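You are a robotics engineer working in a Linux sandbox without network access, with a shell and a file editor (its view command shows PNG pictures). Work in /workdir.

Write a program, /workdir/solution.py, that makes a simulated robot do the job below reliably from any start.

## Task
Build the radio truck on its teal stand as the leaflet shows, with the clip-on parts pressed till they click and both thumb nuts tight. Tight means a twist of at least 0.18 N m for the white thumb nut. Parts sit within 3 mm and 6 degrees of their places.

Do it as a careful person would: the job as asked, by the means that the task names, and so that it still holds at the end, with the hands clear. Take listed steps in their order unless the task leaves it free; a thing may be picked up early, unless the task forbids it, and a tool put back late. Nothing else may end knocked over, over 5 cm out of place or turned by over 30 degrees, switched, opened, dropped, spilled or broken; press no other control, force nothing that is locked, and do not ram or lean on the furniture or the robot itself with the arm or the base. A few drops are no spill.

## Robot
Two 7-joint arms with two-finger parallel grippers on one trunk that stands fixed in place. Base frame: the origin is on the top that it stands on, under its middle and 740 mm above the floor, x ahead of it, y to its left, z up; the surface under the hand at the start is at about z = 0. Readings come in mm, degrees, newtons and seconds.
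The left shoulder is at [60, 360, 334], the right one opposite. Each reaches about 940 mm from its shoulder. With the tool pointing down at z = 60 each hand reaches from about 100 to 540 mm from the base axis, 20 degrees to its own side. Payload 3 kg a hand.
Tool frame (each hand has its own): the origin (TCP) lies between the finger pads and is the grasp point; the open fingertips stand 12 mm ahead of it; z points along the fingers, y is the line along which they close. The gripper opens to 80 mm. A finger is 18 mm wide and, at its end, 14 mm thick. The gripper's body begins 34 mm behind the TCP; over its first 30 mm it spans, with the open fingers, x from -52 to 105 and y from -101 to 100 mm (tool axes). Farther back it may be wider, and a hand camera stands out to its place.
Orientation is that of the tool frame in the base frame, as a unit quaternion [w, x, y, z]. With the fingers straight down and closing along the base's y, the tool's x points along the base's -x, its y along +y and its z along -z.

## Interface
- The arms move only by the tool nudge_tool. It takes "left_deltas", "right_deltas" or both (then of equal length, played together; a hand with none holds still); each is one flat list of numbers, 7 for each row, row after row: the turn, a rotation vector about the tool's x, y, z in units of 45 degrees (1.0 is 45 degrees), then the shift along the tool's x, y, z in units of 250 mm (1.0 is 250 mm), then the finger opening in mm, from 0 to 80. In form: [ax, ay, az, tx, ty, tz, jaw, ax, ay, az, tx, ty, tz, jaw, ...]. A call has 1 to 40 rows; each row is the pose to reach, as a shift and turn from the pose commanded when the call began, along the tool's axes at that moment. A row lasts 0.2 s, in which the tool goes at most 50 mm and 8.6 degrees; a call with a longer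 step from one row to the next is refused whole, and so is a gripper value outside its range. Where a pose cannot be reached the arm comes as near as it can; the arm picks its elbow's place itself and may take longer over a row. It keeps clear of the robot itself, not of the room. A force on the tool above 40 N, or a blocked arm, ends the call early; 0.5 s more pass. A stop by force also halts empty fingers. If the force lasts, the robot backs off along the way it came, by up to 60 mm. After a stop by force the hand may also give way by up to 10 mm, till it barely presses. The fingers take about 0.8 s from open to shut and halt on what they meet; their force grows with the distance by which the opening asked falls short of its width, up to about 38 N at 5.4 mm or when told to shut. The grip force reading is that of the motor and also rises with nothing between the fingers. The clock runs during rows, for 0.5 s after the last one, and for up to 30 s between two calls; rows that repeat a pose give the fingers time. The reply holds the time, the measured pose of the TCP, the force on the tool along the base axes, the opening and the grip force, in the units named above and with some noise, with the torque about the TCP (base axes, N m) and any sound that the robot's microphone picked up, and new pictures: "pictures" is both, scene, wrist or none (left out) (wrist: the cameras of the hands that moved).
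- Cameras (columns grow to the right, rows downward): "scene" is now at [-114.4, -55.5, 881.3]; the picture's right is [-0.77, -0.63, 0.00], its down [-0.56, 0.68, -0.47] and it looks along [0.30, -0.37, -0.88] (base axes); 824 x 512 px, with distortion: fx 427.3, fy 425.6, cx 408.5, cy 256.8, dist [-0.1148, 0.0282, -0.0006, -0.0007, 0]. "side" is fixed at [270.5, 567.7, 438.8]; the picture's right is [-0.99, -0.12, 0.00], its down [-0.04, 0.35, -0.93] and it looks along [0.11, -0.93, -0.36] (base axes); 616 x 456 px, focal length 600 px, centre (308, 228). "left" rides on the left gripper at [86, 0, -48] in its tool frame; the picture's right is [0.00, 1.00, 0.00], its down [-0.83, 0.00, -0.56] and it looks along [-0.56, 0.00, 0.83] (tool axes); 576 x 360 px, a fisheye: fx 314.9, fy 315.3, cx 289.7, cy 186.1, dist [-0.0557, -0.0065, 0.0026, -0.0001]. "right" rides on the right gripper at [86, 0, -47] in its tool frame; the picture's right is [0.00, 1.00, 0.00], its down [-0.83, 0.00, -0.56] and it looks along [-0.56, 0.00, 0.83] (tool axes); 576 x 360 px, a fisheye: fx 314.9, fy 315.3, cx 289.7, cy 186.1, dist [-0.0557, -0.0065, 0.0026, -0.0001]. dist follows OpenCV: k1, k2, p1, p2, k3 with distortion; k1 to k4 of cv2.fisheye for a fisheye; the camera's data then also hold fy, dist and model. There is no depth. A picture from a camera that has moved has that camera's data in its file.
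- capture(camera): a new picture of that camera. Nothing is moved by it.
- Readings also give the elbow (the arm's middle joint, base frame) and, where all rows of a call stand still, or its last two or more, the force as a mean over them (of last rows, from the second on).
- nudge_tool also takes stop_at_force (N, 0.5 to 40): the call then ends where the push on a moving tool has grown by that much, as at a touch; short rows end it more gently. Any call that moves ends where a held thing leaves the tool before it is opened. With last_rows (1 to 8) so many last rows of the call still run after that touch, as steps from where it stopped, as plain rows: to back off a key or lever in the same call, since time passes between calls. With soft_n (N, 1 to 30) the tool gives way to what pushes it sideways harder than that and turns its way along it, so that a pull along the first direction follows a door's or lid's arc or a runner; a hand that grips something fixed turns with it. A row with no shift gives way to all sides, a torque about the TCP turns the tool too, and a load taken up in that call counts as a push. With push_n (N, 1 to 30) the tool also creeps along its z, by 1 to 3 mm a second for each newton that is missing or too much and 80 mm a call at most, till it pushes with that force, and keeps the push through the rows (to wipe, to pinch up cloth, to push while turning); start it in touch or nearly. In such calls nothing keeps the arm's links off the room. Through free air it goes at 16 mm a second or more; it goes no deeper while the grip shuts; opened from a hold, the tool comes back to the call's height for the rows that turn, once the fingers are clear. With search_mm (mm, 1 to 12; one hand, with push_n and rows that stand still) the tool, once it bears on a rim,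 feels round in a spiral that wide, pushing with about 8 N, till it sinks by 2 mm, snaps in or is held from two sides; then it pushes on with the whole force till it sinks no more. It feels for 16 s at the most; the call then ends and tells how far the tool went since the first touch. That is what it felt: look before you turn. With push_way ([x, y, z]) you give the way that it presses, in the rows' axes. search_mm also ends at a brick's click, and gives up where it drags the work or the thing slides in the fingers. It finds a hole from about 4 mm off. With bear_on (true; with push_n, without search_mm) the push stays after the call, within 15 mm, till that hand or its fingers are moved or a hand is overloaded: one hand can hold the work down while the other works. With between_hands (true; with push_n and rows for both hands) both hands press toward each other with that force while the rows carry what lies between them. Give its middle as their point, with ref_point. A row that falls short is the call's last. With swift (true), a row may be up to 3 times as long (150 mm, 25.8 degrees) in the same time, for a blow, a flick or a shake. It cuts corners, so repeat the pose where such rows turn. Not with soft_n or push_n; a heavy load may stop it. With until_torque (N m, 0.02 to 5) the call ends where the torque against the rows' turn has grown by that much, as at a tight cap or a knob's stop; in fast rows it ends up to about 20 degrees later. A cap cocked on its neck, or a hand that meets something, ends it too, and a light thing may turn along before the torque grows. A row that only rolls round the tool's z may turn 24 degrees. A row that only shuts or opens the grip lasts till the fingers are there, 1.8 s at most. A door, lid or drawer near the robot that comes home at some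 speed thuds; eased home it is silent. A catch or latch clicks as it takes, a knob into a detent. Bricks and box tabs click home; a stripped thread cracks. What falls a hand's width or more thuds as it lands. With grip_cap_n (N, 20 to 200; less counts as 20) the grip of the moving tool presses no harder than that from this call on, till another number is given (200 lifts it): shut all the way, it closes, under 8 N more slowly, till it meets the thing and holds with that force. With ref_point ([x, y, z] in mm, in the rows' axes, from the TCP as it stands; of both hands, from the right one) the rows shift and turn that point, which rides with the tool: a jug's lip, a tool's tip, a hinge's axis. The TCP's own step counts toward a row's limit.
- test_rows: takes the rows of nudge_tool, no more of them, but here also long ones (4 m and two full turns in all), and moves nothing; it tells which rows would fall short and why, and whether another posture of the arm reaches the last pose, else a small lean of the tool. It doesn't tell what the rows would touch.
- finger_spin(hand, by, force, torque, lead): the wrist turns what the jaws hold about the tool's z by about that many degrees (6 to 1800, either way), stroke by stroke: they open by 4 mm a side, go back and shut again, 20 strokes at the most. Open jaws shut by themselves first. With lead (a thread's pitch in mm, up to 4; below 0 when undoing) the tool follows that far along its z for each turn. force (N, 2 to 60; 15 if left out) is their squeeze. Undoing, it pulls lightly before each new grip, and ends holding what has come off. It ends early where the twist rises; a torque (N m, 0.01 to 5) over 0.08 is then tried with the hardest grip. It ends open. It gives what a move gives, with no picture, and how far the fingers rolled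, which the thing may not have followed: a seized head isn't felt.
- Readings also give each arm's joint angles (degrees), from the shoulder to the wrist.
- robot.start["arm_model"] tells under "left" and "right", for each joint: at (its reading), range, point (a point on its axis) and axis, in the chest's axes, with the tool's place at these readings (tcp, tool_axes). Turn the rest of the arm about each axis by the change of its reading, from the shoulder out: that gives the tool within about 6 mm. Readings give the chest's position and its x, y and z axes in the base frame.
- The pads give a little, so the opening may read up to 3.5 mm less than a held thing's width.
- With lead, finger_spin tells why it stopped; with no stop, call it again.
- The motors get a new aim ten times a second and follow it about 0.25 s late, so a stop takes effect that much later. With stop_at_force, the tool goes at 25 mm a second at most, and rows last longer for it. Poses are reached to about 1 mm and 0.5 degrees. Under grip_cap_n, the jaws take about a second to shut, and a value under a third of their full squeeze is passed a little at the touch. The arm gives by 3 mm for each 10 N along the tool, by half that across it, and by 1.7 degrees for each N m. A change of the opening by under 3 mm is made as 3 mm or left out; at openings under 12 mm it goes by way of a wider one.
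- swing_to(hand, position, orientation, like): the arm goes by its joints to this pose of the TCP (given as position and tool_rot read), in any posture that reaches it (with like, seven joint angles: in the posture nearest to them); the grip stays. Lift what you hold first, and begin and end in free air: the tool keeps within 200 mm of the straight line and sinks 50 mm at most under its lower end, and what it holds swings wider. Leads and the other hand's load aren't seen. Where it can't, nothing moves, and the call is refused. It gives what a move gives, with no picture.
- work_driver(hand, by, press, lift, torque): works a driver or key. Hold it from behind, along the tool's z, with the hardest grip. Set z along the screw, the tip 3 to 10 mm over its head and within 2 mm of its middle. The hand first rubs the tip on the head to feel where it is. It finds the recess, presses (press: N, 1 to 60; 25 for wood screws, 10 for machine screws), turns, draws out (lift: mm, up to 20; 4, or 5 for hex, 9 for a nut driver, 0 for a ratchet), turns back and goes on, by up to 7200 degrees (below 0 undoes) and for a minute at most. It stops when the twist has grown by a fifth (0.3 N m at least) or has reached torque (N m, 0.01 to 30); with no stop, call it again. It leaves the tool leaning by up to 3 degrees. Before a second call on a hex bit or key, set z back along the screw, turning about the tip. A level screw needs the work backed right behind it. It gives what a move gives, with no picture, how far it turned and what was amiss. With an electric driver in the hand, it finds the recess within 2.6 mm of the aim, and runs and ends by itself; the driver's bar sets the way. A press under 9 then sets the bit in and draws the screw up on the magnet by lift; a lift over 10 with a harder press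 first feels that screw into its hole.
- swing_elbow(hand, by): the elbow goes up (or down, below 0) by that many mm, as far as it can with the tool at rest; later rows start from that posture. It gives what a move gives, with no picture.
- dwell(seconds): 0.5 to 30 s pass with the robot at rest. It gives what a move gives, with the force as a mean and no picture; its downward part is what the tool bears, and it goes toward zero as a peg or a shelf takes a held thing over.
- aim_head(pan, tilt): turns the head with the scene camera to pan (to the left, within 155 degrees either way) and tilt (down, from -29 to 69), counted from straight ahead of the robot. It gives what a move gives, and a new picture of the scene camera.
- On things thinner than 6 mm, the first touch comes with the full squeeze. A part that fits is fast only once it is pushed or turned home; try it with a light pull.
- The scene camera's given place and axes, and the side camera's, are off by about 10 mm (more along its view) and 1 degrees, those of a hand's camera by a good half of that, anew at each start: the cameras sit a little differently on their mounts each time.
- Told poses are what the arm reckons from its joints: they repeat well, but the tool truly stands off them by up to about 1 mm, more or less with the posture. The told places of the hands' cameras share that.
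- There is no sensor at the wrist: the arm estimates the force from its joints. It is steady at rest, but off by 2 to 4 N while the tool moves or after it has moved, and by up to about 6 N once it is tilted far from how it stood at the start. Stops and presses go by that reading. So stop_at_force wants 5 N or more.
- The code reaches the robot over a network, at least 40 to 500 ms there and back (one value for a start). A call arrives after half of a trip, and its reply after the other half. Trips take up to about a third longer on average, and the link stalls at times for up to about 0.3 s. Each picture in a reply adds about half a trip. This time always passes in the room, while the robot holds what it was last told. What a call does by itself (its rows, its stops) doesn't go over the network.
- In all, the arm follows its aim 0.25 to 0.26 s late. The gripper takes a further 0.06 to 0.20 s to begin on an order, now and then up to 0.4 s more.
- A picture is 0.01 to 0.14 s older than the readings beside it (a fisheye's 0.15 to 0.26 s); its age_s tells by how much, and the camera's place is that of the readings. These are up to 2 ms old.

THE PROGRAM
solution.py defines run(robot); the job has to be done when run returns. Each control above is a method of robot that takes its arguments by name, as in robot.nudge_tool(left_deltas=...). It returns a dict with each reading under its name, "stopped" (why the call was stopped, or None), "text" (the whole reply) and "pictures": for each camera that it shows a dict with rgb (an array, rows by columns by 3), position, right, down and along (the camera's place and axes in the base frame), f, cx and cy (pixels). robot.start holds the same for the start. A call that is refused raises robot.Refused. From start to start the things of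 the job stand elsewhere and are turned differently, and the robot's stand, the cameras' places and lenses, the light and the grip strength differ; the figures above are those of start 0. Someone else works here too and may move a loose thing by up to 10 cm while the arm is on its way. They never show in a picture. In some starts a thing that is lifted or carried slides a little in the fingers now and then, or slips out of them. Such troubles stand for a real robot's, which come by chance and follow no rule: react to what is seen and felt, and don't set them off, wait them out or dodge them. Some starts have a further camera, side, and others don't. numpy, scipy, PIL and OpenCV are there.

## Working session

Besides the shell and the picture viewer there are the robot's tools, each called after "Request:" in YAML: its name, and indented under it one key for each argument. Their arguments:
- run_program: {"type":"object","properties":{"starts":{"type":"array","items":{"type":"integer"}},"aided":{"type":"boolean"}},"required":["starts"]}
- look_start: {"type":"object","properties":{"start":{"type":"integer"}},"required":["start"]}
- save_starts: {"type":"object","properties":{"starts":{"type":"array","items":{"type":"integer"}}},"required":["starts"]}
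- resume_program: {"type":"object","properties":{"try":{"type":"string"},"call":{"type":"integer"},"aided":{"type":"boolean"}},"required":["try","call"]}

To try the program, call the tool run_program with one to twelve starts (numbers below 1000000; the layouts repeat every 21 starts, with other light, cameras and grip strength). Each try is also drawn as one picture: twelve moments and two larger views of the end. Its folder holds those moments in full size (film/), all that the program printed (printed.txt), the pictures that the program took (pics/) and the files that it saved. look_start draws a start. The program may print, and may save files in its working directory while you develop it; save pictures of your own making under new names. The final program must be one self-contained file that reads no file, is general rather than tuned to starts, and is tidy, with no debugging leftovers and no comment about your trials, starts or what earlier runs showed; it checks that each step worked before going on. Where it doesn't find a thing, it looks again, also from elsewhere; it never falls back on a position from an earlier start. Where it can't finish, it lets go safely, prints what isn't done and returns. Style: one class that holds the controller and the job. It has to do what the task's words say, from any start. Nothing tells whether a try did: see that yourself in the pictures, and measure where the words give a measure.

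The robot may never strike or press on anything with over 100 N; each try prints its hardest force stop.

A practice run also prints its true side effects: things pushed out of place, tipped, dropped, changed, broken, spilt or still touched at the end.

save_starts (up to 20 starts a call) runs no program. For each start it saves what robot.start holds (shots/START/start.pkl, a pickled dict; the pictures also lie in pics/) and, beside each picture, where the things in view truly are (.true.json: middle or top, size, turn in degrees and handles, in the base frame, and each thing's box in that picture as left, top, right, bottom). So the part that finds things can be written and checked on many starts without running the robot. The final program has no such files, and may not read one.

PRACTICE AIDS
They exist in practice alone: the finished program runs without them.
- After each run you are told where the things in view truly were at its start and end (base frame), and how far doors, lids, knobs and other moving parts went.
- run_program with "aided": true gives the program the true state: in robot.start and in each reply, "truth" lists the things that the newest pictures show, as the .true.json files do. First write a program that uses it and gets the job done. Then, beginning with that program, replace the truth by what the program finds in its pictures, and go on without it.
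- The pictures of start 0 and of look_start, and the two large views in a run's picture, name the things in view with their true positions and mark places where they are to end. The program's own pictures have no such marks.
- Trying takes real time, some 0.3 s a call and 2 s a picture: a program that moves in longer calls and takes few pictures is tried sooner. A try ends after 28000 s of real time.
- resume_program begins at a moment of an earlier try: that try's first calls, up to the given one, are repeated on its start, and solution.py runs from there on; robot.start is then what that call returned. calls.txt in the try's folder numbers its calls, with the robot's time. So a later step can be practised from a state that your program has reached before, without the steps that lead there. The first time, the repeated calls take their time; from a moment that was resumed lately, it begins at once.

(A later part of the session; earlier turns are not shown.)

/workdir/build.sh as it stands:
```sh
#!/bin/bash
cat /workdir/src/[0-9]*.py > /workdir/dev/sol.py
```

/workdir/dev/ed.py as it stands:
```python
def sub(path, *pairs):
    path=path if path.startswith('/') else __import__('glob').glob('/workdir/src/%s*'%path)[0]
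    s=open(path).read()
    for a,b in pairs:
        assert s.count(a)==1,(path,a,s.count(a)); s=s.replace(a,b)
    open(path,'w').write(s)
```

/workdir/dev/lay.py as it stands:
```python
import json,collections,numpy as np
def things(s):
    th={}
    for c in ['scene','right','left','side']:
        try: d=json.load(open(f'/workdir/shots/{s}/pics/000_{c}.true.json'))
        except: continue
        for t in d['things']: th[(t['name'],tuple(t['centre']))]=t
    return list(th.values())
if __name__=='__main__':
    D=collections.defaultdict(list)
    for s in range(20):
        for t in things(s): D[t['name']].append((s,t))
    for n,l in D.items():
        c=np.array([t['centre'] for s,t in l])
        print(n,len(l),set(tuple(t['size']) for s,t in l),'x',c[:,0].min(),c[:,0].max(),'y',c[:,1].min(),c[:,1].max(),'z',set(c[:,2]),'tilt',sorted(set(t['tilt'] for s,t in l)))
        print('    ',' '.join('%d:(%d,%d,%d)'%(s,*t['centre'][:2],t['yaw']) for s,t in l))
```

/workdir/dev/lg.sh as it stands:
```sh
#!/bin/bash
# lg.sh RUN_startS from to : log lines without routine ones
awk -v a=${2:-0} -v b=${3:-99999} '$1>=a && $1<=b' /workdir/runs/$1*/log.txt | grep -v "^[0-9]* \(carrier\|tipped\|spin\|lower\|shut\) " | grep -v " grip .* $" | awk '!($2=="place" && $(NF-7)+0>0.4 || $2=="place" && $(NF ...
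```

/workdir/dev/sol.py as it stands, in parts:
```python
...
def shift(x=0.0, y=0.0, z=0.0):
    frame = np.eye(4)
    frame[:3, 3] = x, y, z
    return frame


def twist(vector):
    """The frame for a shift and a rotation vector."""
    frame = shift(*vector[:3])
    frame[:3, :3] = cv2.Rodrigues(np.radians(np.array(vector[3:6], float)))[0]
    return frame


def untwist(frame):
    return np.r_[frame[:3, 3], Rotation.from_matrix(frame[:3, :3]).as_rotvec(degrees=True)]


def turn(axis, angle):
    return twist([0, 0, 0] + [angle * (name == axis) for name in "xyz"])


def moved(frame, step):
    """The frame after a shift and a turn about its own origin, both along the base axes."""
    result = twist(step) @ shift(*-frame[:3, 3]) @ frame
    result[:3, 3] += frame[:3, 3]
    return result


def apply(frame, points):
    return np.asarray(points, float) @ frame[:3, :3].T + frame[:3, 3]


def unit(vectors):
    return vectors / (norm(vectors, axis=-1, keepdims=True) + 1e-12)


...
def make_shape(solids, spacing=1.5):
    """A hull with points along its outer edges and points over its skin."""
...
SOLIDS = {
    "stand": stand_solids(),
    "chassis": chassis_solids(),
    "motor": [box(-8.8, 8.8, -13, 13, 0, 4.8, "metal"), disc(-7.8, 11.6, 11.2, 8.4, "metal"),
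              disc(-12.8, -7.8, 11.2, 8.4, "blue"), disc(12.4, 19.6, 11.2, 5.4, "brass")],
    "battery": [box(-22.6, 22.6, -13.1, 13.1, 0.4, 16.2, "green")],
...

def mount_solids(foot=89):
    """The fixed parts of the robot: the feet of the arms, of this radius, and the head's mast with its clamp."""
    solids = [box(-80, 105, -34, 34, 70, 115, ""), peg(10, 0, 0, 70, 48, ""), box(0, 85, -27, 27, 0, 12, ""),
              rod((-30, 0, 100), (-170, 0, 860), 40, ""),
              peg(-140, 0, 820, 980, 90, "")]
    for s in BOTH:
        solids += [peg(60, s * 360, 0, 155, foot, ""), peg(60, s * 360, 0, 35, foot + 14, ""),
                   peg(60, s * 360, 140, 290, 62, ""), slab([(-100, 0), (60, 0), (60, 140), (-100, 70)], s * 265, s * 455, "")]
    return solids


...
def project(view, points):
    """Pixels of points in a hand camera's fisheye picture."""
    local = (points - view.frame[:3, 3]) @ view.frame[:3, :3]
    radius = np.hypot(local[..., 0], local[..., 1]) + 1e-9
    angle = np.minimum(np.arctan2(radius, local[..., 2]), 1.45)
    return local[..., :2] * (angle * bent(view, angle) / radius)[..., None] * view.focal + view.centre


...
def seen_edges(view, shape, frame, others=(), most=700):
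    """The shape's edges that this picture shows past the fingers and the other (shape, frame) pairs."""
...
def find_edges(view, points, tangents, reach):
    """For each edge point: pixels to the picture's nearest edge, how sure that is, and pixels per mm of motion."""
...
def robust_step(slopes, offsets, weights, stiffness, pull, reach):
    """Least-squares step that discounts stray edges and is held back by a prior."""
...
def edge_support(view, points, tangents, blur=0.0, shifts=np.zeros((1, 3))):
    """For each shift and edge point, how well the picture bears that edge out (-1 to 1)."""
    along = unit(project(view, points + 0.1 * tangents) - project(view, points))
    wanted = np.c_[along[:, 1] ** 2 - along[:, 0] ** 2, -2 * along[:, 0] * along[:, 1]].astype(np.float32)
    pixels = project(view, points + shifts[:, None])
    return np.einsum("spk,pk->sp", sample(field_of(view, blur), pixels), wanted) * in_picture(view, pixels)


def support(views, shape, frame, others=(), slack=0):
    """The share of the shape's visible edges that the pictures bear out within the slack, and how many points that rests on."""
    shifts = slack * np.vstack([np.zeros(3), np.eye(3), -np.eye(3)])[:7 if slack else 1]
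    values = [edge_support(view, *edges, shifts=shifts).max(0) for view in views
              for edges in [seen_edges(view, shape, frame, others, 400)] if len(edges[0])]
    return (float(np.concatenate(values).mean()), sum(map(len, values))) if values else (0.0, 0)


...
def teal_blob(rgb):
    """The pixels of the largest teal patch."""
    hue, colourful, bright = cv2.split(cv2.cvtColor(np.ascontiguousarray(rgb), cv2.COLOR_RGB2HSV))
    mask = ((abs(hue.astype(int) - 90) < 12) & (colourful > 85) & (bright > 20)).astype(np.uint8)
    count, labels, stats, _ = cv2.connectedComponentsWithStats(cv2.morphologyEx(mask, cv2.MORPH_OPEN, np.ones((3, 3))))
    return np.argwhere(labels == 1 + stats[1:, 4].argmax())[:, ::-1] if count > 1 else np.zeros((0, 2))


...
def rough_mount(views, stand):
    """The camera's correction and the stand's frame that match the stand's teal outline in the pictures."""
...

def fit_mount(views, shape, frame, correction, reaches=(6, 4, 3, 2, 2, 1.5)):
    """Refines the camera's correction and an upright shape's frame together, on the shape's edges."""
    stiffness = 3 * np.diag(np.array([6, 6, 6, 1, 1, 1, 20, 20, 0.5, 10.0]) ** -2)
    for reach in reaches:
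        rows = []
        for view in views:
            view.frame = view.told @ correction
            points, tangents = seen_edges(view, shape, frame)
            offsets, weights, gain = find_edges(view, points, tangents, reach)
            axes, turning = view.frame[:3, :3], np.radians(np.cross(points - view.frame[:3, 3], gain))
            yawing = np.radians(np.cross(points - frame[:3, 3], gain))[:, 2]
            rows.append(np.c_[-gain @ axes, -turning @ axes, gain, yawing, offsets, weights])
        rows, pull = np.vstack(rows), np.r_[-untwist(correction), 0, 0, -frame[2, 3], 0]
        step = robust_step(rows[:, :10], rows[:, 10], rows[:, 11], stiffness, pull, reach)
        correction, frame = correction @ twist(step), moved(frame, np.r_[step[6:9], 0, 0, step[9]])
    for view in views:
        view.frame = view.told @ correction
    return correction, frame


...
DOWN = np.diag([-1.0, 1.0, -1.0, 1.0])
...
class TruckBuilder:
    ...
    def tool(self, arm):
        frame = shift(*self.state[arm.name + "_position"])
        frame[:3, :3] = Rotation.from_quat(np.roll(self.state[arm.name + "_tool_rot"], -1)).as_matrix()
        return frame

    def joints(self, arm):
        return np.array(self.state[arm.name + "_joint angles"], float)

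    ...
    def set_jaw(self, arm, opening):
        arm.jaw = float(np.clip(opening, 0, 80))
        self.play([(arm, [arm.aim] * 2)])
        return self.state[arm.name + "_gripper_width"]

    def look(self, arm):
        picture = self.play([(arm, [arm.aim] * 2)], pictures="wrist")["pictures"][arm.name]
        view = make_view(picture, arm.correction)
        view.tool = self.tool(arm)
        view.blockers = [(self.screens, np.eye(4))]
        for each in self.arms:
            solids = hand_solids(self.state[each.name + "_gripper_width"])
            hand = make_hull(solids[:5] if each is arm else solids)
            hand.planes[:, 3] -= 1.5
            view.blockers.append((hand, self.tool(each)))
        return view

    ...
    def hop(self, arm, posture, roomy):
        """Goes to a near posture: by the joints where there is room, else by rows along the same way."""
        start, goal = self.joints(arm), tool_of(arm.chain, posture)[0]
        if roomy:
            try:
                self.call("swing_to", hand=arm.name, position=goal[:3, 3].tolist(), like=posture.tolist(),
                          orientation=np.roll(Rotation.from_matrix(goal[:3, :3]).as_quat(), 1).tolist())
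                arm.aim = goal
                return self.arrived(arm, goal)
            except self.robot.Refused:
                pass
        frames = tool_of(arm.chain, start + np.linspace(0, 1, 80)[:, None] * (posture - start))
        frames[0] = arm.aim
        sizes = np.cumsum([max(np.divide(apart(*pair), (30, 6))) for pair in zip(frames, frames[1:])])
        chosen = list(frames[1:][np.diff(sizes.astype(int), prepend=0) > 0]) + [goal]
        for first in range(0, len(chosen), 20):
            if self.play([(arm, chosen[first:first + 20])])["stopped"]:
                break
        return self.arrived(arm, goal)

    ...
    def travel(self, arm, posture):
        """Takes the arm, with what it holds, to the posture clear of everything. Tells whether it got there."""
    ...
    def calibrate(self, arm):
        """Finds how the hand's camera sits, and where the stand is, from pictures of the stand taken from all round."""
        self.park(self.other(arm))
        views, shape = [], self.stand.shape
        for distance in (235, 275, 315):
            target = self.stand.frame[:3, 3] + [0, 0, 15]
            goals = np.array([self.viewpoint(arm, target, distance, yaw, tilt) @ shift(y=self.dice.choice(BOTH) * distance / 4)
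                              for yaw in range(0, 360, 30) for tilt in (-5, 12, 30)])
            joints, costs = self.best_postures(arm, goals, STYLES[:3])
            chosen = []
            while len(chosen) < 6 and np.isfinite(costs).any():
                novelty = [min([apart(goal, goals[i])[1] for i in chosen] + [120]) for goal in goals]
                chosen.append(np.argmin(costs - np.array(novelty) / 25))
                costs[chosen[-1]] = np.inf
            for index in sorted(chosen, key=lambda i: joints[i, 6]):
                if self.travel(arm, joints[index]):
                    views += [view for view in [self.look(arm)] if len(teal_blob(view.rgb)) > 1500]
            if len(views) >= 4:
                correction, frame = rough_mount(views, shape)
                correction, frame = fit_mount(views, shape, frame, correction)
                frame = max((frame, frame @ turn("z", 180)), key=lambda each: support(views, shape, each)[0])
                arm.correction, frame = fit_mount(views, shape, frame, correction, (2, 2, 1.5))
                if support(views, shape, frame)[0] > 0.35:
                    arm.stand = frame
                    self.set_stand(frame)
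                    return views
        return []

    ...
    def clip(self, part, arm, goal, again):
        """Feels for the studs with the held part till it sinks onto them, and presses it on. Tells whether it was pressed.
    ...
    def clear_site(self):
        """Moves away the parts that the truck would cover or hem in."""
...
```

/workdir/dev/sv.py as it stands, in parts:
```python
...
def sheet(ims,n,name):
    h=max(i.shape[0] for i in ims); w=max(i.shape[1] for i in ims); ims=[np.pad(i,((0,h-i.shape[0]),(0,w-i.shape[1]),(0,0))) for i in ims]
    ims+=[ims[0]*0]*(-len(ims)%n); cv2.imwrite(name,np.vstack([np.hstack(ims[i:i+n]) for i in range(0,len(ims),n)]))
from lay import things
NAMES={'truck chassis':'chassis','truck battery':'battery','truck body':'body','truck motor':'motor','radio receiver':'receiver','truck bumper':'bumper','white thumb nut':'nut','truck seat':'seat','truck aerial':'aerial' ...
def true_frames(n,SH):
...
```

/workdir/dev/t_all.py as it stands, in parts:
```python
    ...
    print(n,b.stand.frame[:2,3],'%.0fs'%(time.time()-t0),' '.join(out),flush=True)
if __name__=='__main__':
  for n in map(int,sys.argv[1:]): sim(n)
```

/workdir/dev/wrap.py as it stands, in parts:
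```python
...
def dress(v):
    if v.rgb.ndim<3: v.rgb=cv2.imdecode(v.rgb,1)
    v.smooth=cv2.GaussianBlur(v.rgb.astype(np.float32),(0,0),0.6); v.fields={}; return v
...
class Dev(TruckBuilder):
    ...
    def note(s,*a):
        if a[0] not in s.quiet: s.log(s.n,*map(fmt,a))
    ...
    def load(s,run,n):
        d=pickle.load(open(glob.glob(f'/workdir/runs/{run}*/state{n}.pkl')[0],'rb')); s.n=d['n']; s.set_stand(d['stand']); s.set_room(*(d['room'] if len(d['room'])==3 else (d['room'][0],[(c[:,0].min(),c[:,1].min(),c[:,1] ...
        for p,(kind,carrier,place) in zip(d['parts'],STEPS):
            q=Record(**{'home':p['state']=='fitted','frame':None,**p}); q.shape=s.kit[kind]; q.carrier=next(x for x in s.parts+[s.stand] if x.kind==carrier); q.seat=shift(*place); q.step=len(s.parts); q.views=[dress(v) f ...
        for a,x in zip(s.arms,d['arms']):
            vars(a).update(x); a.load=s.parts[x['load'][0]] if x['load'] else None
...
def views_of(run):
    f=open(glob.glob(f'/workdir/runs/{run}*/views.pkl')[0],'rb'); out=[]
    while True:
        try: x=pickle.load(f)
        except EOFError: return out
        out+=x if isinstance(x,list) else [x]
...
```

View /workdir/m1.png

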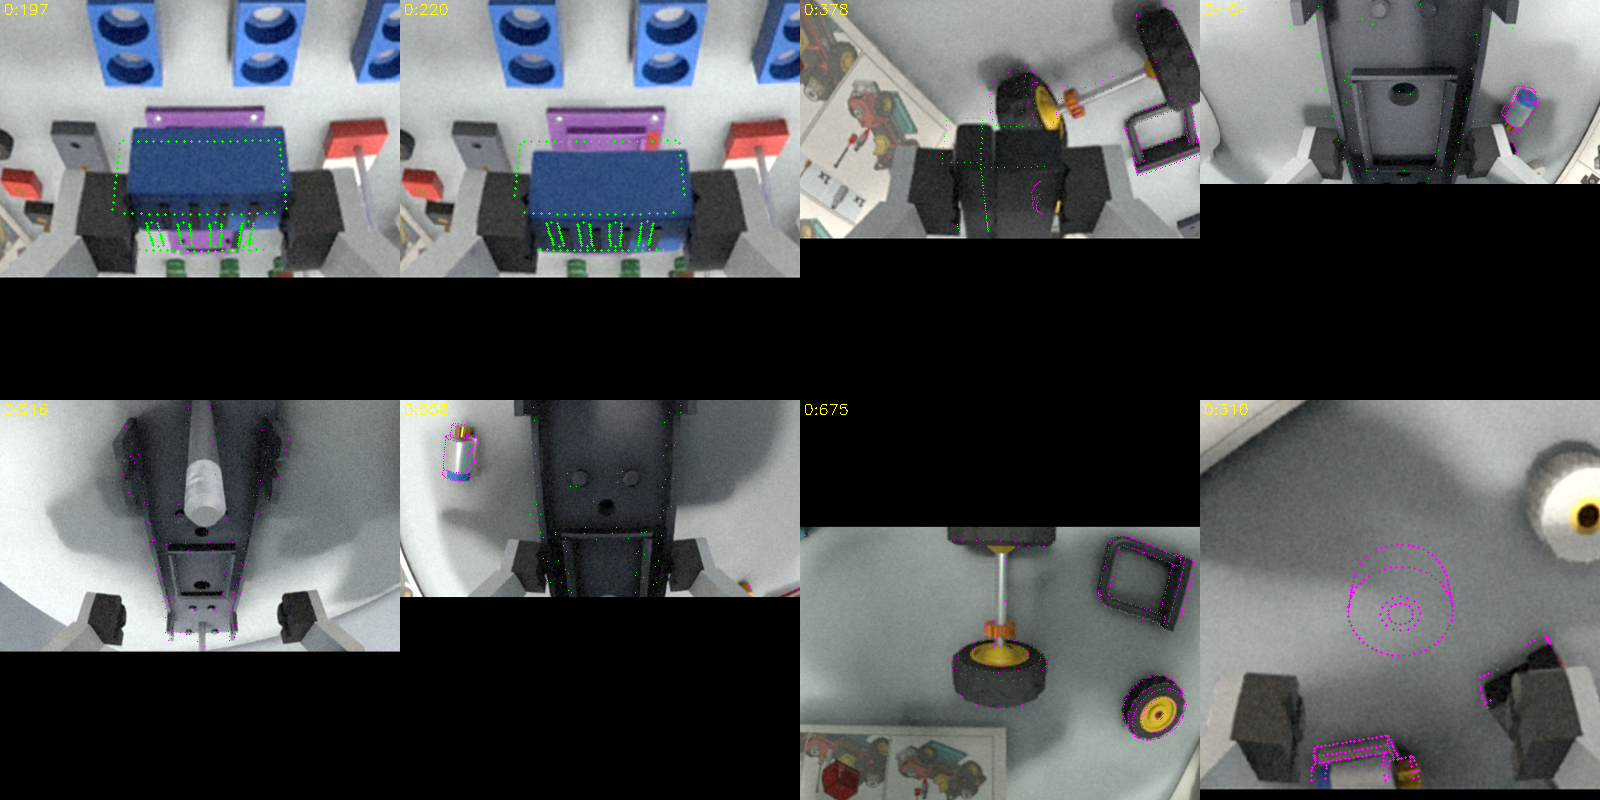

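```bash
cd /workdir && du -sh runs; df -h . | tail -1; grep -n "heard\|^[0-9]* -- \|== body\|limit" runs/052_start0/log.txt | grep -v snap | tail -22 | cut -c1-110; cd dev; python3 - <<'E'
from wrap import *
last=None
for v in views_of('052_start0'):
    t=[t for t in v.truth if t['name']=='truck chassis']
    if t and v.n>577:
        s=(t[0]['centre'],t[0]['yaw'],t[0]['tilt'])
        if last is None or norm(np.subtract(s[0],last[0]))>2.5: print(v.n,s); last=s
ims=[]
for r in ('052_start0','052_start1','052_start2'):
    vs=views_of(r)
    for h in ('left','right'):
        v=dress([v for v in vs if v.hand==h][1]); im=np.clip(255*(v.rgb[...,::-1]/np.percentile(v.rgb,99))**0.6,0,255).astype(np.uint8)
        im=cv2.resize(im[250:360,100:480],None,fx=2.3,fy=2.3,interpolation=cv2.INTER_CUBIC)
        P=np.array([[x,s*y,z] for s in (-1,1) for x in (-9,9) for y in (40,54) for z in (-6,12)])
        for p in (project(v,apply(v.tool,P))-[100,250]+0.5)*2.3: cv2.circle(im,(int(p[0]),int(p[1])),2,(0,255,0),-1)
        ims.append(im); print(r,h,untwist(inv(v.told)@v.frame))
cv2.imwrite('/workdir/m1.png',np.vstack([np.hstack(ims[i:i+2]) for i in (0,2,4)]))
E
```

```text
2.8G	runs
/dev/vda        252G  5.0G   77G   7% /
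113:419 -- chassis 669s
191:577 -- motor 830s
208:613 -- battery 860s
222:635 -- receiver 875s
244:670 -- geared axle 913s
279:731 -- plain axle 956s
303:794 -- bumper 1001s
598:1542   SLIP stopped (right hand): the held thing left the tool; the commanded pose is now the measured one
621:1616 -- bull bar 2063s
649:1672 -- body 2122s
655:1690 == body left 0.38 [10 0 14 0 0 0] 8.00 4.00 [0 0]
699:1760 == body left 0.38 [10 0 14 0 0 180] 8.00 4.00 [0 0]
716:1797 -- spare wheel 2260s
735:1834 -- nut 2299s
583 ([325.0, -300.0, 67.0], -90.0, 0)
1728 ([347.0, -297.0, 86.0], -75.0, 6)
1730 ([346.0, -291.0, 83.0], -75.0, 17)
1733 ([378.0, -274.0, 59.0], -46.0, 16)
1740 ([399.0, -242.0, 42.0], -28.0, 42)
1763 ([390.0, -253.0, 38.0], -34.0, 6)
1797 ([390.0, -250.0, 38.0], -32.0, 9)
1834 ([388.0, -247.0, 37.0], -32.0, 11)
052_start0 left [-0.  0.  0.  0.  0. -0.]
052_start0 right [ 0.  0.  0.  0. -0.  0.]
052_start1 left [0. 0. 0. 0. 0. 0.]
052_start1 right [-0. -0.  0. -0. -0. -0.]
052_start2 left [-0.  0. -0.  0. -0.  0.]
052_start2 right [-0.  0.  0.  0.  0. -0.]
```

View /workdir/m1.png

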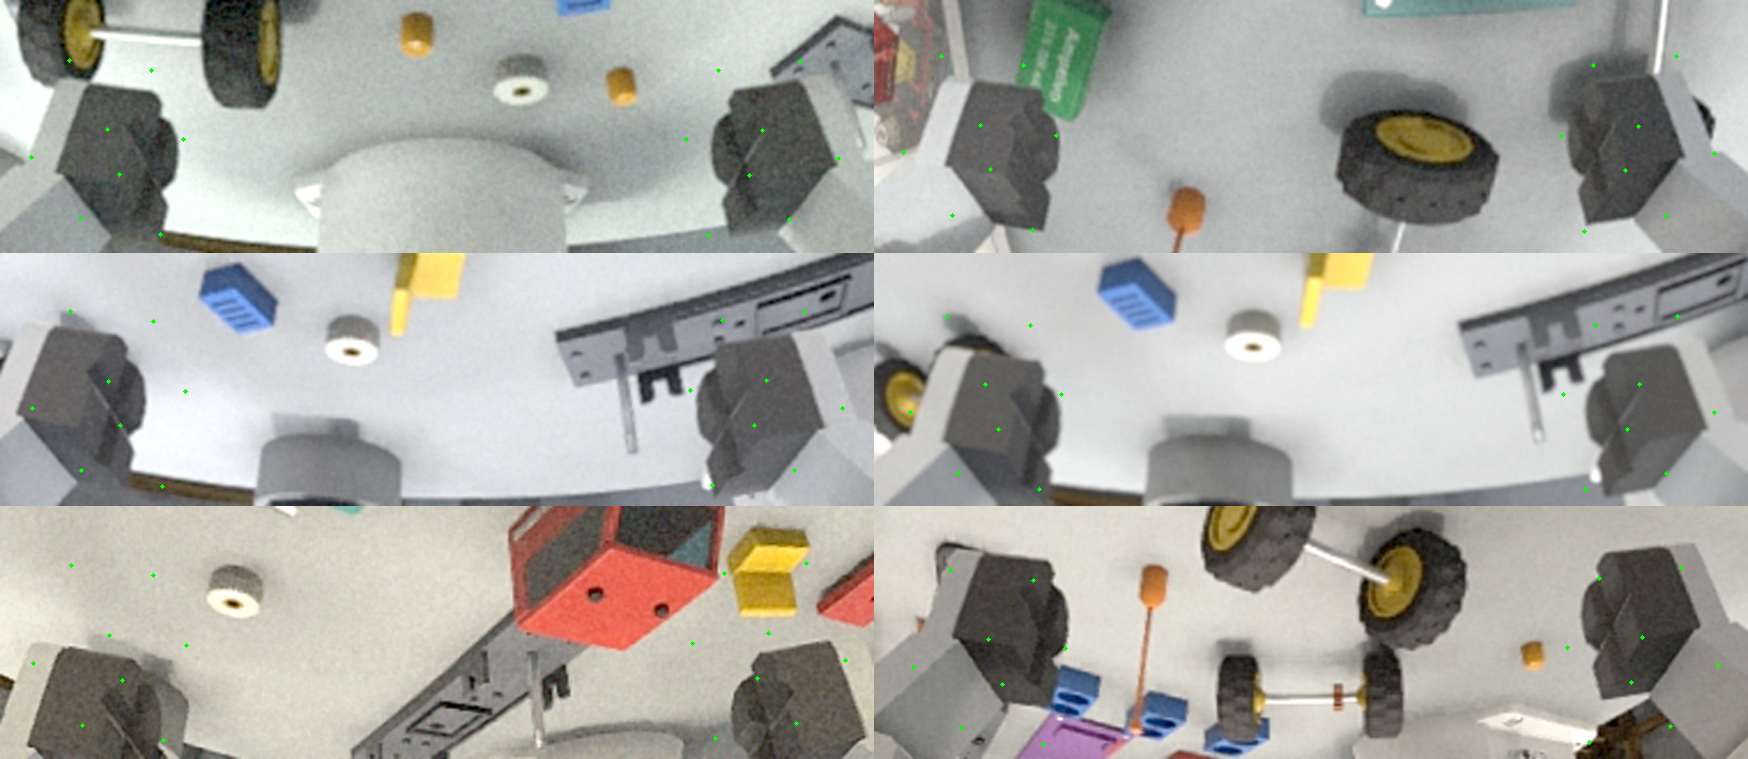

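```bash
cd /workdir/dev
cat > fing.py <<'E'
from wrap import *
def opening(v): return -2*[b for b in v.blockers[1:] if len(b[0].first)==5][0][0].corners[:8,1].max()
cams={}
for r in ('052_start1','052_start2','052_start8','052_start0'):
    vs=views_of(r)
    for h in ('left','right'):
        w=[v for v in vs if v.hand==h and norm(untwist(inv(v.told)@v.frame))>1e-3]
        w.sort(key=opening); o=np.array([opening(v) for v in w]); idx=sorted({abs(o-t).argmin() for t in np.linspace(10,80,12)}|set(range(len(w)-3,len(w))))
        cams[r[4:]+h]=[w[i] for i in idx]
        for v in cams[r[4:]+h]: v.opening=opening(v); v.blockers=[]; v.things=[]
pickle.dump(cams,open('/tmp/cams.pkl','wb'))
E
python3 fing.py; cat > fing2.py <<'E'
from wrap import *
cams=pickle.load(open('/tmp/cams.pkl','rb'))
for k in cams: cams[k]=[dress(v) for v in cams[k]]
def pts(v,a,b,n=10):
    t=np.linspace(0.12,0.88,n)[:,None]; P=np.array(a)+t*(np.subtract(b,a))+[0,v.opening/2,0]; T=np.tile(unit(np.subtract(b,a,dtype=float)),(n,1))
    return apply(v.tool,np.vstack([P,P*[1,-1,1]])),np.vstack([T,T*[1,-1,1]])@v.tool[:3,:3].T
good=[v for k in cams if '0' not in k for v in cams[k]]
def grid(a,b,G):
    S=np.zeros(len(G))
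    for v in good:
        for i,g in enumerate(G):
            P,T=pts(v,np.add(a,g),np.add(b,g),5); S[i]+=edge_support(v,P,T,1.0).mean()
    o=np.argsort(-S)[:3]; print([(G[i],round(S[i]/len(good),2)) for i in o])
if __name__=='__main__':
    grid((9,10,-6),(9,10,8),[(x,y,0) for x in range(-6,5,2) for y in range(-2,6)])
    grid((9,12,-6),(-3,12,-6),[(0,y,z) for z in range(-6,7,2) for y in range(-4,5)])
    grid((9,2,10),(9,10,10),[(x,0,z) for z in range(-4,5) for x in range(-6,5,2)])
E
python3 fing2.py
```

```text
[((2, -1, 0), np.float64(0.48)), ((0, 0, 0), np.float64(0.46)), ((2, -2, 0), np.float64(0.42))]
[((0, -4, 0), np.float64(0.42)), ((0, -3, 2), np.float64(0.4)), ((0, -2, 2), np.float64(0.34))]
[((-4, 0, 3), np.float64(0.55)), ((-6, 0, 4), np.float64(0.52)), ((-2, 0, 2), np.float64(0.49))]
```

```bash
cd /workdir/dev && cat > fing3.py <<'E'
from fing2 import *
def segs(p):
    x,y,z0,z1,y2,z2=p
    return [((x,y,z0+0.5),(x,y,z1-1)),((x,y,z0),(x-13,y2,z2)),((x,1.5,z1),(x,y,z1))]
def rows(p,views,reach):
    J=[];R=[];W=[]
    for v in views:
        for k,(a,b) in enumerate(segs(p)):
            P,T=pts(v,a,b); o,w,g=find_edges(v,P,T,reach)
            J.append(np.stack([((pts(v,*segs(p+0.01*e)[k])[0]-P)*g).sum(1)/0.01 for e in np.eye(6)],1)); R.append(o); W.append(w)
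    return np.vstack(J),np.concatenate(R),np.concatenate(W)
p0=np.array([9,10,-7,11,9,-7.]); p=p0.copy()
for reach in (6,6,5,4,3,3,2):
    J,R,W=rows(p,good,reach); p+=robust_step(J,R,W,np.diag([30,1,1,1,30,1.]),p0-p,reach); print(p,np.median(abs(R)))
ims=[]
for k in cams:
    for v in (cams[k][2],cams[k][-1])[:1+(k[-1]=='t' and k[-5]=='r')]:
        im=np.clip(255*(v.rgb[...,::-1]/np.percentile(v.rgb,99))**0.6,0,255).astype(np.uint8); im=cv2.resize(im[255:360,110:470],None,fx=1.6,fy=1.6,interpolation=cv2.INTER_CUBIC)
        for a,b in segs(p):
            for q in (project(v,pts(v,a,b,6)[0])-[110,255]+0.5)*1.6: cv2.circle(im,(int(q[0]),int(q[1])),1,(0,255,0),-1)
        cv2.putText(im,k,(3,14),0,0.5,(0,255,255),1); ims.append(im)
from sv import sheet
sheet(ims,3,'/workdir/m1.png')
E
python3 fing3.py
```

```text
[ 8.59  9.97 -5.86 10.81  8.77 -4.94] 1.6065302416682243
[ 8.31  9.88 -4.15 10.93  8.58 -4.86] 1.498797509324504
[ 8.32  9.73 -3.98 10.91  8.57 -4.88] 1.1410444155335426
[ 8.5   9.58 -4.09 10.81  8.67 -4.8 ] 1.0696921311318874
[ 8.65  9.46 -4.22 10.72  8.77 -4.73] 0.8943144120275974
[ 8.67  9.44 -4.26 10.72  8.76 -4.72] 0.8867000937461853
[ 8.81  9.34 -4.38 10.64  8.85 -4.65] 0.6714489236474037
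```

View /workdir/m1.png

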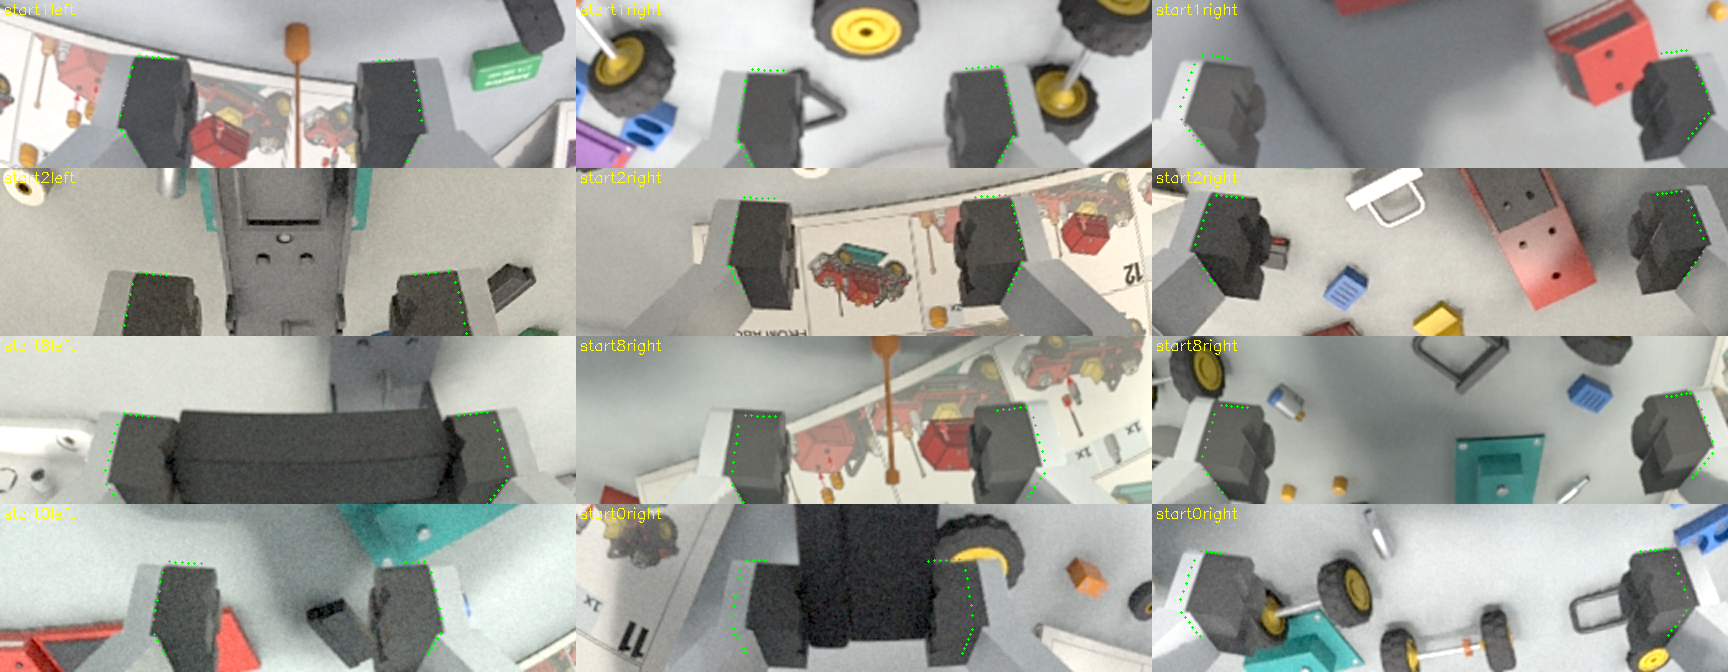

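```bash
cd /workdir && python3 - <<'E'
import sys; sys.path.insert(0,'dev')
from ed import sub
sub('20_',('''def mount_solids(''','''# The edges of a finger's dark pad that the hand's camera sees, in the tool frame with the fingers shut.
PAD_EDGES = np.array([[(8.8, 9.3, -3), (8.8, 9.3, 9)], [(7.3, 9.25, -4.5), (-3, 8.9, -4.6)], [(8.8, 2.3, 10.7), (8.8, 8.3, 10.7)]])


def mount_solids('''))
s=open('src/30_vision.py').read()
s=s[:s.index('def fit_mount(')]+'''def pad_edges(view):
    """Points and directions (base frame) along the edges of both finger pads."""
    ends = PAD_EDGES + [0, view.opening / 2, 0]
    starts, stops = apply(view.tool, np.vstack([ends, ends * [1, -1, 1]])).transpose(1, 0, 2)
    return np.linspace(starts, stops, 10).reshape(-1, 3), np.tile(unit(stops - starts), (10, 1))


def match_pads(views, correction):
    """The camera's correction, shifted across its view so that the finger pads fall on their edges in the pictures."""
    shifts, scores = np.mgrid[-7:7.1:0.5, -7:7.1:0.5, 0:1].reshape(3, -1).T, 0
    for view in views:
        view.frame = view.told @ correction
        scores += edge_support(view, *pad_edges(view), 1.0, -shifts @ view.frame[:3, :3].T).sum(1)
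    return correction @ shift(*shifts[scores.argmax()])


def fit_mount(views, shape, frame, correction, reaches, pads=True):
    """Refines the camera's correction and an upright shape's frame together, on the edges of the shape and the pads."""
    stiffness = 3 * np.diag(np.array([6, 6, 6, 1, 1, 1, 20, 20, 0.5, 10.0]) ** -2)
    for reach in reaches:
        rows = []
        for view in views:
            view.frame = view.told @ correction
            for (points, tangents), free in [(seen_edges(view, shape, frame), 1)] + [(pad_edges(view), 0)] * pads:
                offsets, weights, gain = find_edges(view, points, tangents, reach)
                axes, turning = view.frame[:3, :3], np.radians(np.cross(points - view.frame[:3, 3], gain))
                yawing = np.radians(np.cross(points - frame[:3, 3], gain))[:, 2]
                rows.append(np.c_[-gain @ axes, -turning @ axes, free * gain, free * yawing, offsets, weights * (3 - 2 * free)])
        rows, pull = np.vstack(rows), np.r_[-untwist(correction), 0, 0, -frame[2, 3], 0]
        step = robust_step(rows[:, :10], rows[:, 10], rows[:, 11], stiffness, pull, reach)
        correction, frame = correction @ twist(step), moved(frame, np.r_[step[6:9], 0, 0, step[9]])
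    for view in views:
        view.frame = view.told @ correction
    return correction, frame


def find_mount(views, shape):
    """The camera's correction and the stand's frame, from pictures that show the stand."""
    correction, frame = rough_mount(views, shape)
    correction, frame = fit_mount(views, shape, frame, correction, (6, 4, 3), pads=False)
    frame = max((frame, frame @ turn("z", 180)), key=lambda each: support(views, shape, each)[0])
    return fit_mount(views, shape, frame, match_pads(views, correction), (6, 5, 4, 3, 2, 2, 2, 1.5))
'''
open('src/30_vision.py','w').write(s)
sub('50_',('''                correction, frame = rough_mount(views, shape)
                correction, frame = fit_mount(views, shape, frame, correction)
                frame = max((frame, frame @ turn("z", 180)), key=lambda each: support(views, shape, each)[0])
                arm.correction, frame = fit_mount(views, shape, frame, correction, (2, 2, 1.5))
                if support(views, shape, frame)[0] > 0.35:
                    arm.stand = frame
''','''                arm.correction, frame = find_mount(views, shape)
                self.note("mount", arm.name, untwist(arm.correction), frame[:3, 3], support(views, shape, frame))
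                if support(views, shape, frame)[0] > 0.3:
'''),
('''                if self.travel(arm, joints[index]):
                    views += [view for''','''                self.set_jaw(arm, (80, 50, 20)[len(views) % 3])
                if self.travel(arm, joints[index]):
                    views += [view for'''),
('''        view.tool = self.tool(arm)
''','''        view.tool, view.opening = self.tool(arm), self.state[arm.name + "_gripper_width"]
'''),
("np.linspace(0, 1, 80)[:, None] * (posture - start)","np.linspace(0, 1, 300)[:, None] * (posture - start)"))
E
./build.sh; cd dev; cat > fing4.py <<'E'
from wrap import *
import sol
def opening(v): return -2*[b for b in v.blockers[1:] if len(b[0].first)==5][0][0].corners[:8,1].max()
stand=make_shape(SOLIDS['stand']); cams=pickle.load(open('/tmp/cams.pkl','rb')); data={}
for r in ('052_start1','052_start2','052_start8','052_start0'):
    vs=views_of(r)
    for h in ('left','right'):
        w=[dress(v) for v in vs if v.hand==h and norm(untwist(inv(v.told)@v.frame))<1e-3]
        for v in w: v.opening=opening(v)
        data[r[4:]+h]=[v for v in w if len(teal_blob(v.rgb))>1500],[dress(v) for v in cams[r[4:]+h]]
    del vs
old={k:inv(x[0].told)@x[0].frame for k,(w,x) in data.items()}
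for it in range(3):
    J=[];R=[];W=[]
    for k,(w,x) in data.items():
        c,f=find_mount(w,stand); rr=[]
        for v in x:
            v.frame=v.told@c; P,T=pad_edges(v); o,wt,g=find_edges(v,P,T,2); E=sol.PAD_EDGES; cols=[]
            for i in range(18):
                sol.PAD_EDGES=E+0.01*np.eye(18)[i].reshape(3,2,3); cols.append(((pad_edges(v)[0]-P)*g).sum(1)/0.01)
            sol.PAD_EDGES=E; J.append(np.stack(cols,1)); R.append(o); W.append(wt); rr.append(o[wt>0.5])
        if it!=1: print(k,len(w),'change',untwist(inv(old[k])@c),'stand',f[:3,3],'sup %.2f'%support(w,stand,f)[0],'pad res %.2f'%np.median(abs(np.concatenate(rr))))
    sol.PAD_EDGES=sol.PAD_EDGES+robust_step(np.vstack(J),np.concatenate(R),np.concatenate(W),200*np.eye(18),np.zeros(18),2).reshape(3,2,3); print(sol.PAD_EDGES.round(2).tolist())
E
python3 fing4.py
```

```text
start1left 6 change [-0.22  0.27  0.36  0.08  0.05  0.02] stand [324.48   0.27  -0.25] sup 0.64 pad res 0.78
start1right 6 change [-1.12 -1.4  -0.17 -0.34  0.25  0.02] stand [325.81  -0.02  -0.12] sup 0.60 pad res 0.92
start2left 6 change [-0.06  0.91  0.54  0.25  0.    0.2 ] stand [324.62  -0.1   -0.23] sup 0.59 pad res 0.70
start2right 6 change [ 0.23  0.69  0.12  0.15 -0.05  0.06] stand [325.5   -0.25  -0.66] sup 0.60 pad res 0.97
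start8left 6 change [-1.39  0.16  0.47  0.07  0.29 -0.05] stand [324.64   1.02  -0.36] sup 0.63 pad res 0.92
start8right 6 change [-0.68  1.6  -0.35  0.33  0.15  0.03] stand [324.28   0.     0.5 ] sup 0.64 pad res 0.93
start0left 6 change [ 0.2   0.08  0.31 -0.01 -0.06  0.24] stand [ 325.75 -299.54   -0.52] sup 0.46 pad res 0.70
start0right 6 change [-4.01 -0.57 -0.24 -0.08  0.85 -0.16] stand [ 324.38 -299.34    0.12] sup 0.59 pad res 0.94
[[[8.81, 9.31, -3.0], [8.82, 9.34, 9.0]], [[7.3, 9.18, -4.42], [-3.0, 8.84, -4.54]], [[8.78, 2.3, 10.67], [8.81, 8.3, 10.7]]]
[[[8.82, 9.34, -3.0], [8.84, 9.4, 9.0]], [[7.3, 9.12, -4.37], [-3.0, 8.78, -4.47]], [[8.78, 2.3, 10.66], [8.81, 8.3, 10.7]]]
start1left 6 change [-0.21  0.04  0.48  0.04  0.05  0.04] stand [324.48   0.26  -0.33] sup 0.64 pad res 0.79
start1right 6 change [-1.15 -1.36  0.02 -0.31  0.25 -0.02] stand [325.78   0.01  -0.17] sup 0.60 pad res 0.94
start2left 6 change [-0.02  0.8   0.36  0.21 -0.    0.2 ] stand [324.64  -0.1   -0.14] sup 0.59 pad res 0.71
start2right 6 change [ 0.42  0.97  0.48  0.23 -0.08  0.05] stand [325.45  -0.23  -0.75] sup 0.60 pad res 0.87
start8left 6 change [-1.19  0.1   0.42  0.05  0.25  0.  ] stand [324.67   1.01  -0.39] sup 0.63 pad res 0.82
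start8right 6 change [-0.38  1.81 -0.15  0.41  0.08  0.02] stand [324.25   0.     0.33] sup 0.63 pad res 0.86
start0left 6 change [-0.21  0.04  0.3   0.06  0.05  0.02] stand [ 325.77 -299.62   -0.7 ] sup 0.45 pad res 0.82
start0right 6 change [-3.53 -0.38 -0.09 -0.05  0.74 -0.13] stand [ 324.37 -299.36    0.08] sup 0.59 pad res 0.80
[[[8.84, 9.38, -3.0], [8.86, 9.44, 9.0]], [[7.3, 9.07, -4.31], [-3.0, 8.74, -4.43]], [[8.79, 2.3, 10.67], [8.82, 8.3, 10.71]]]
```

```bash
cd /workdir/dev && cat > fing5.py <<'E'
exec(open('fing4.py').read().split("for it in range(3)")[0])
cal={k:find_mount(w,stand) for k,(w,x) in data.items()}
tab=[]
for k,(w,x) in data.items():
    for v in x:
        v.frame=v.told@cal[k][0]; o,wt,g=find_edges(v,*pad_edges(v),3); sg=np.sign(g@v.tool[:3,:3]); o=o.reshape(10,2,3); sg=sg.reshape(10,2,3,3)
        for side in (0,1):
            for e in range(3): tab.append((v.opening,e,side,*(o[:,side,e]*(sg[:,side,e,1]*(1-2*side) if e<2 else sg[:,side,e,2]))))
tab=np.array(tab)
for e in range(3):
    for lo,hi in ((0,25),(25,45),(45,65),(65,81)):
        m=(tab[:,1]==e)&(tab[:,0]>=lo)&(tab[:,0]<hi); print(e,lo,m.sum(),np.median(tab[m,3:],0).round(1),'sides',[np.median(tab[m&(tab[:,2]==s),3:]).round(1) for s in (0,1)],'sd %.1f'%np.std(np.median(tab[m,3:],1)))
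E
python3 fing5.py
```

```text
0 0 26 [0.6 0.5 0.3 0.5 0.7 0.5 0.5 0.3 0.2 0. ] sides [np.float64(0.5), np.float64(0.4)] sd 1.3
0 25 40 [0.  0.1 0.1 0.1 0.6 0.5 0.4 0.5 0.5 0.2] sides [np.float64(-0.0), np.float64(1.0)] sd 1.2
0 45 44 [0.5 0.8 0.9 0.8 0.6 0.8 0.6 0.6 0.5 0.5] sides [np.float64(1.0), np.float64(0.5)] sd 1.3
0 65 96 [0.5 0.7 0.5 0.6 0.6 0.6 0.6 0.5 0.4 0.3] sides [np.float64(0.7), np.float64(0.3)] sd 1.3
1 0 26 [-0.8 -0.8 -0.3 -0.2 -0.9 -0.9 -0.7 -0.1  0.   0. ] sides [np.float64(-0.5), np.float64(-0.3)] sd 1.4
1 25 40 [-0.2 -0.8 -0.6 -0.5 -0.4 -0.4 -0.4 -0.4 -0.2  0. ] sides [np.float64(-1.0), np.float64(-0.2)] sd 1.1
1 45 44 [ 0.  -0.6 -0.4 -0.4 -0.3  0.  -0.   0.   0.   0. ] sides [np.float64(-0.0), np.float64(0.0)] sd 1.1
1 65 96 [ 0.  -0.  -0.2 -0.   0.  -0.   0.   0.   0.   0. ] sides [np.float64(0.0), np.float64(0.0)] sd 1.0
2 0 26 [-0.7 -0.6 -0.5 -0.2 -0.1 -0.1 -0.1 -0.1  0.   0.1] sides [np.float64(-0.4), np.float64(0.0)] sd 0.9
2 25 40 [-0.6 -0.6 -0.7 -0.9 -0.9 -0.6 -0.5 -0.6 -0.5 -0.5] sides [np.float64(-0.8), np.float64(-0.6)] sd 1.2
2 45 44 [ 0.1 -0.   0.2  0.3  0.5  0.5  0.5  0.4  0.3 -0.1] sides [np.float64(0.3), np.float64(0.2)] sd 1.1
2 65 96 [-0.4 -0.4 -0.3 -0.3 -0.2 -0.2 -0.3 -0.2 -0.  -0.1] sides [np.float64(-0.2), np.float64(-0.2)] sd 1.1
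```

```bash
cd /workdir && python3 - <<'E'
import sys; sys.path.insert(0,'dev')
from ed import sub
sub('20_',('PAD_EDGES = np.array([[(8.8, 9.3, -3), (8.8, 9.3, 9)], [(7.3, 9.25, -4.5), (-3, 8.9, -4.6)], [(8.8, 2.3, 10.7), (8.8, 8.3, 10.7)]])',
'PAD_EDGES = np.array([[(8.8, 9.5, -3), (8.8, 9.5, 9)], [(7.3, 9.05, -4.3), (-3, 8.75, -4.4)], [(8.8, 2.3, 10.7), (8.8, 8.3, 10.7)]])'))
E
./build.sh; cd dev; cat > held.py <<'E'
from wrap import *
NAME={'chassis':'truck chassis','motor':'truck motor','battery':'truck battery','receiver':'radio receiver','bumper':'truck bumper','body':'truck body','nut':'white thumb nut','seat':'truck seat','aerial':'truck aerial','exhaust':'exhaust stack','cab':'truck cab','beacon':'roof beacon'}
SH={k:make_shape(SOLIDS[k]) for k in SOLIDS}
def truth_of(v,k,T):
    m=apply(T,SH[k].middle); c=[t for t in v.truth if t['name']==NAME.get(k,k)]
    return min(c,key=lambda t:norm(t['centre']-m)) if c else None
if __name__=='__main__':
  for r in sys.argv[1:]:
    prev=None; cnt=0
    for v in views_of(r):
        h=[(k,T) for k,T,s in v.things if s=='held']
        if not h: prev=v; continue
        k,T=h[0]; t=truth_of(v,k,T)
        if prev is None or t is None: continue
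        T0=min([U for kk,U,s in prev.things if kk==k],key=lambda U:norm(U[:3,3]-prev.tool[:3,3])); t0=truth_of(prev,k,T0); cnt+=1
        if t0:
            d=inv(T)[:3,:3]@(t['centre']-apply(T,SH[k].middle))-inv(T0)[:3,:3]@(t0['centre']-apply(T0,SH[k].middle)); tilt=np.degrees(np.arccos(np.clip(T[2,2],-1,1)))
            dt=abs(t['tilt']-tilt) if k not in('geared axle','plain axle','nut','spare wheel') else 0
            if norm(d)>1.9 or dt>3: print(r[4:],v.n,k,'d(base)',(T[:3,:3]@d).round(1),'tilt',t['tilt'],'vs %.0f'%tilt,'grip',untwist(inv(T)@v.tool@inv(DOWN)).round().astype(int).tolist())
        prev=None
    print(r,cnt,'carries')
E
python3 held.py 052_start0 052_start1 052_start2 052_start8 | cut -c1-140
```

```text
Traceback (most recent call last):
  File "/workdir/dev/held.py", line 8, in <module>
    for r in sys.argv[1:]:
             ^^^
NameError: name 'sys' is not defined. Did you forget to import 'sys'?
```

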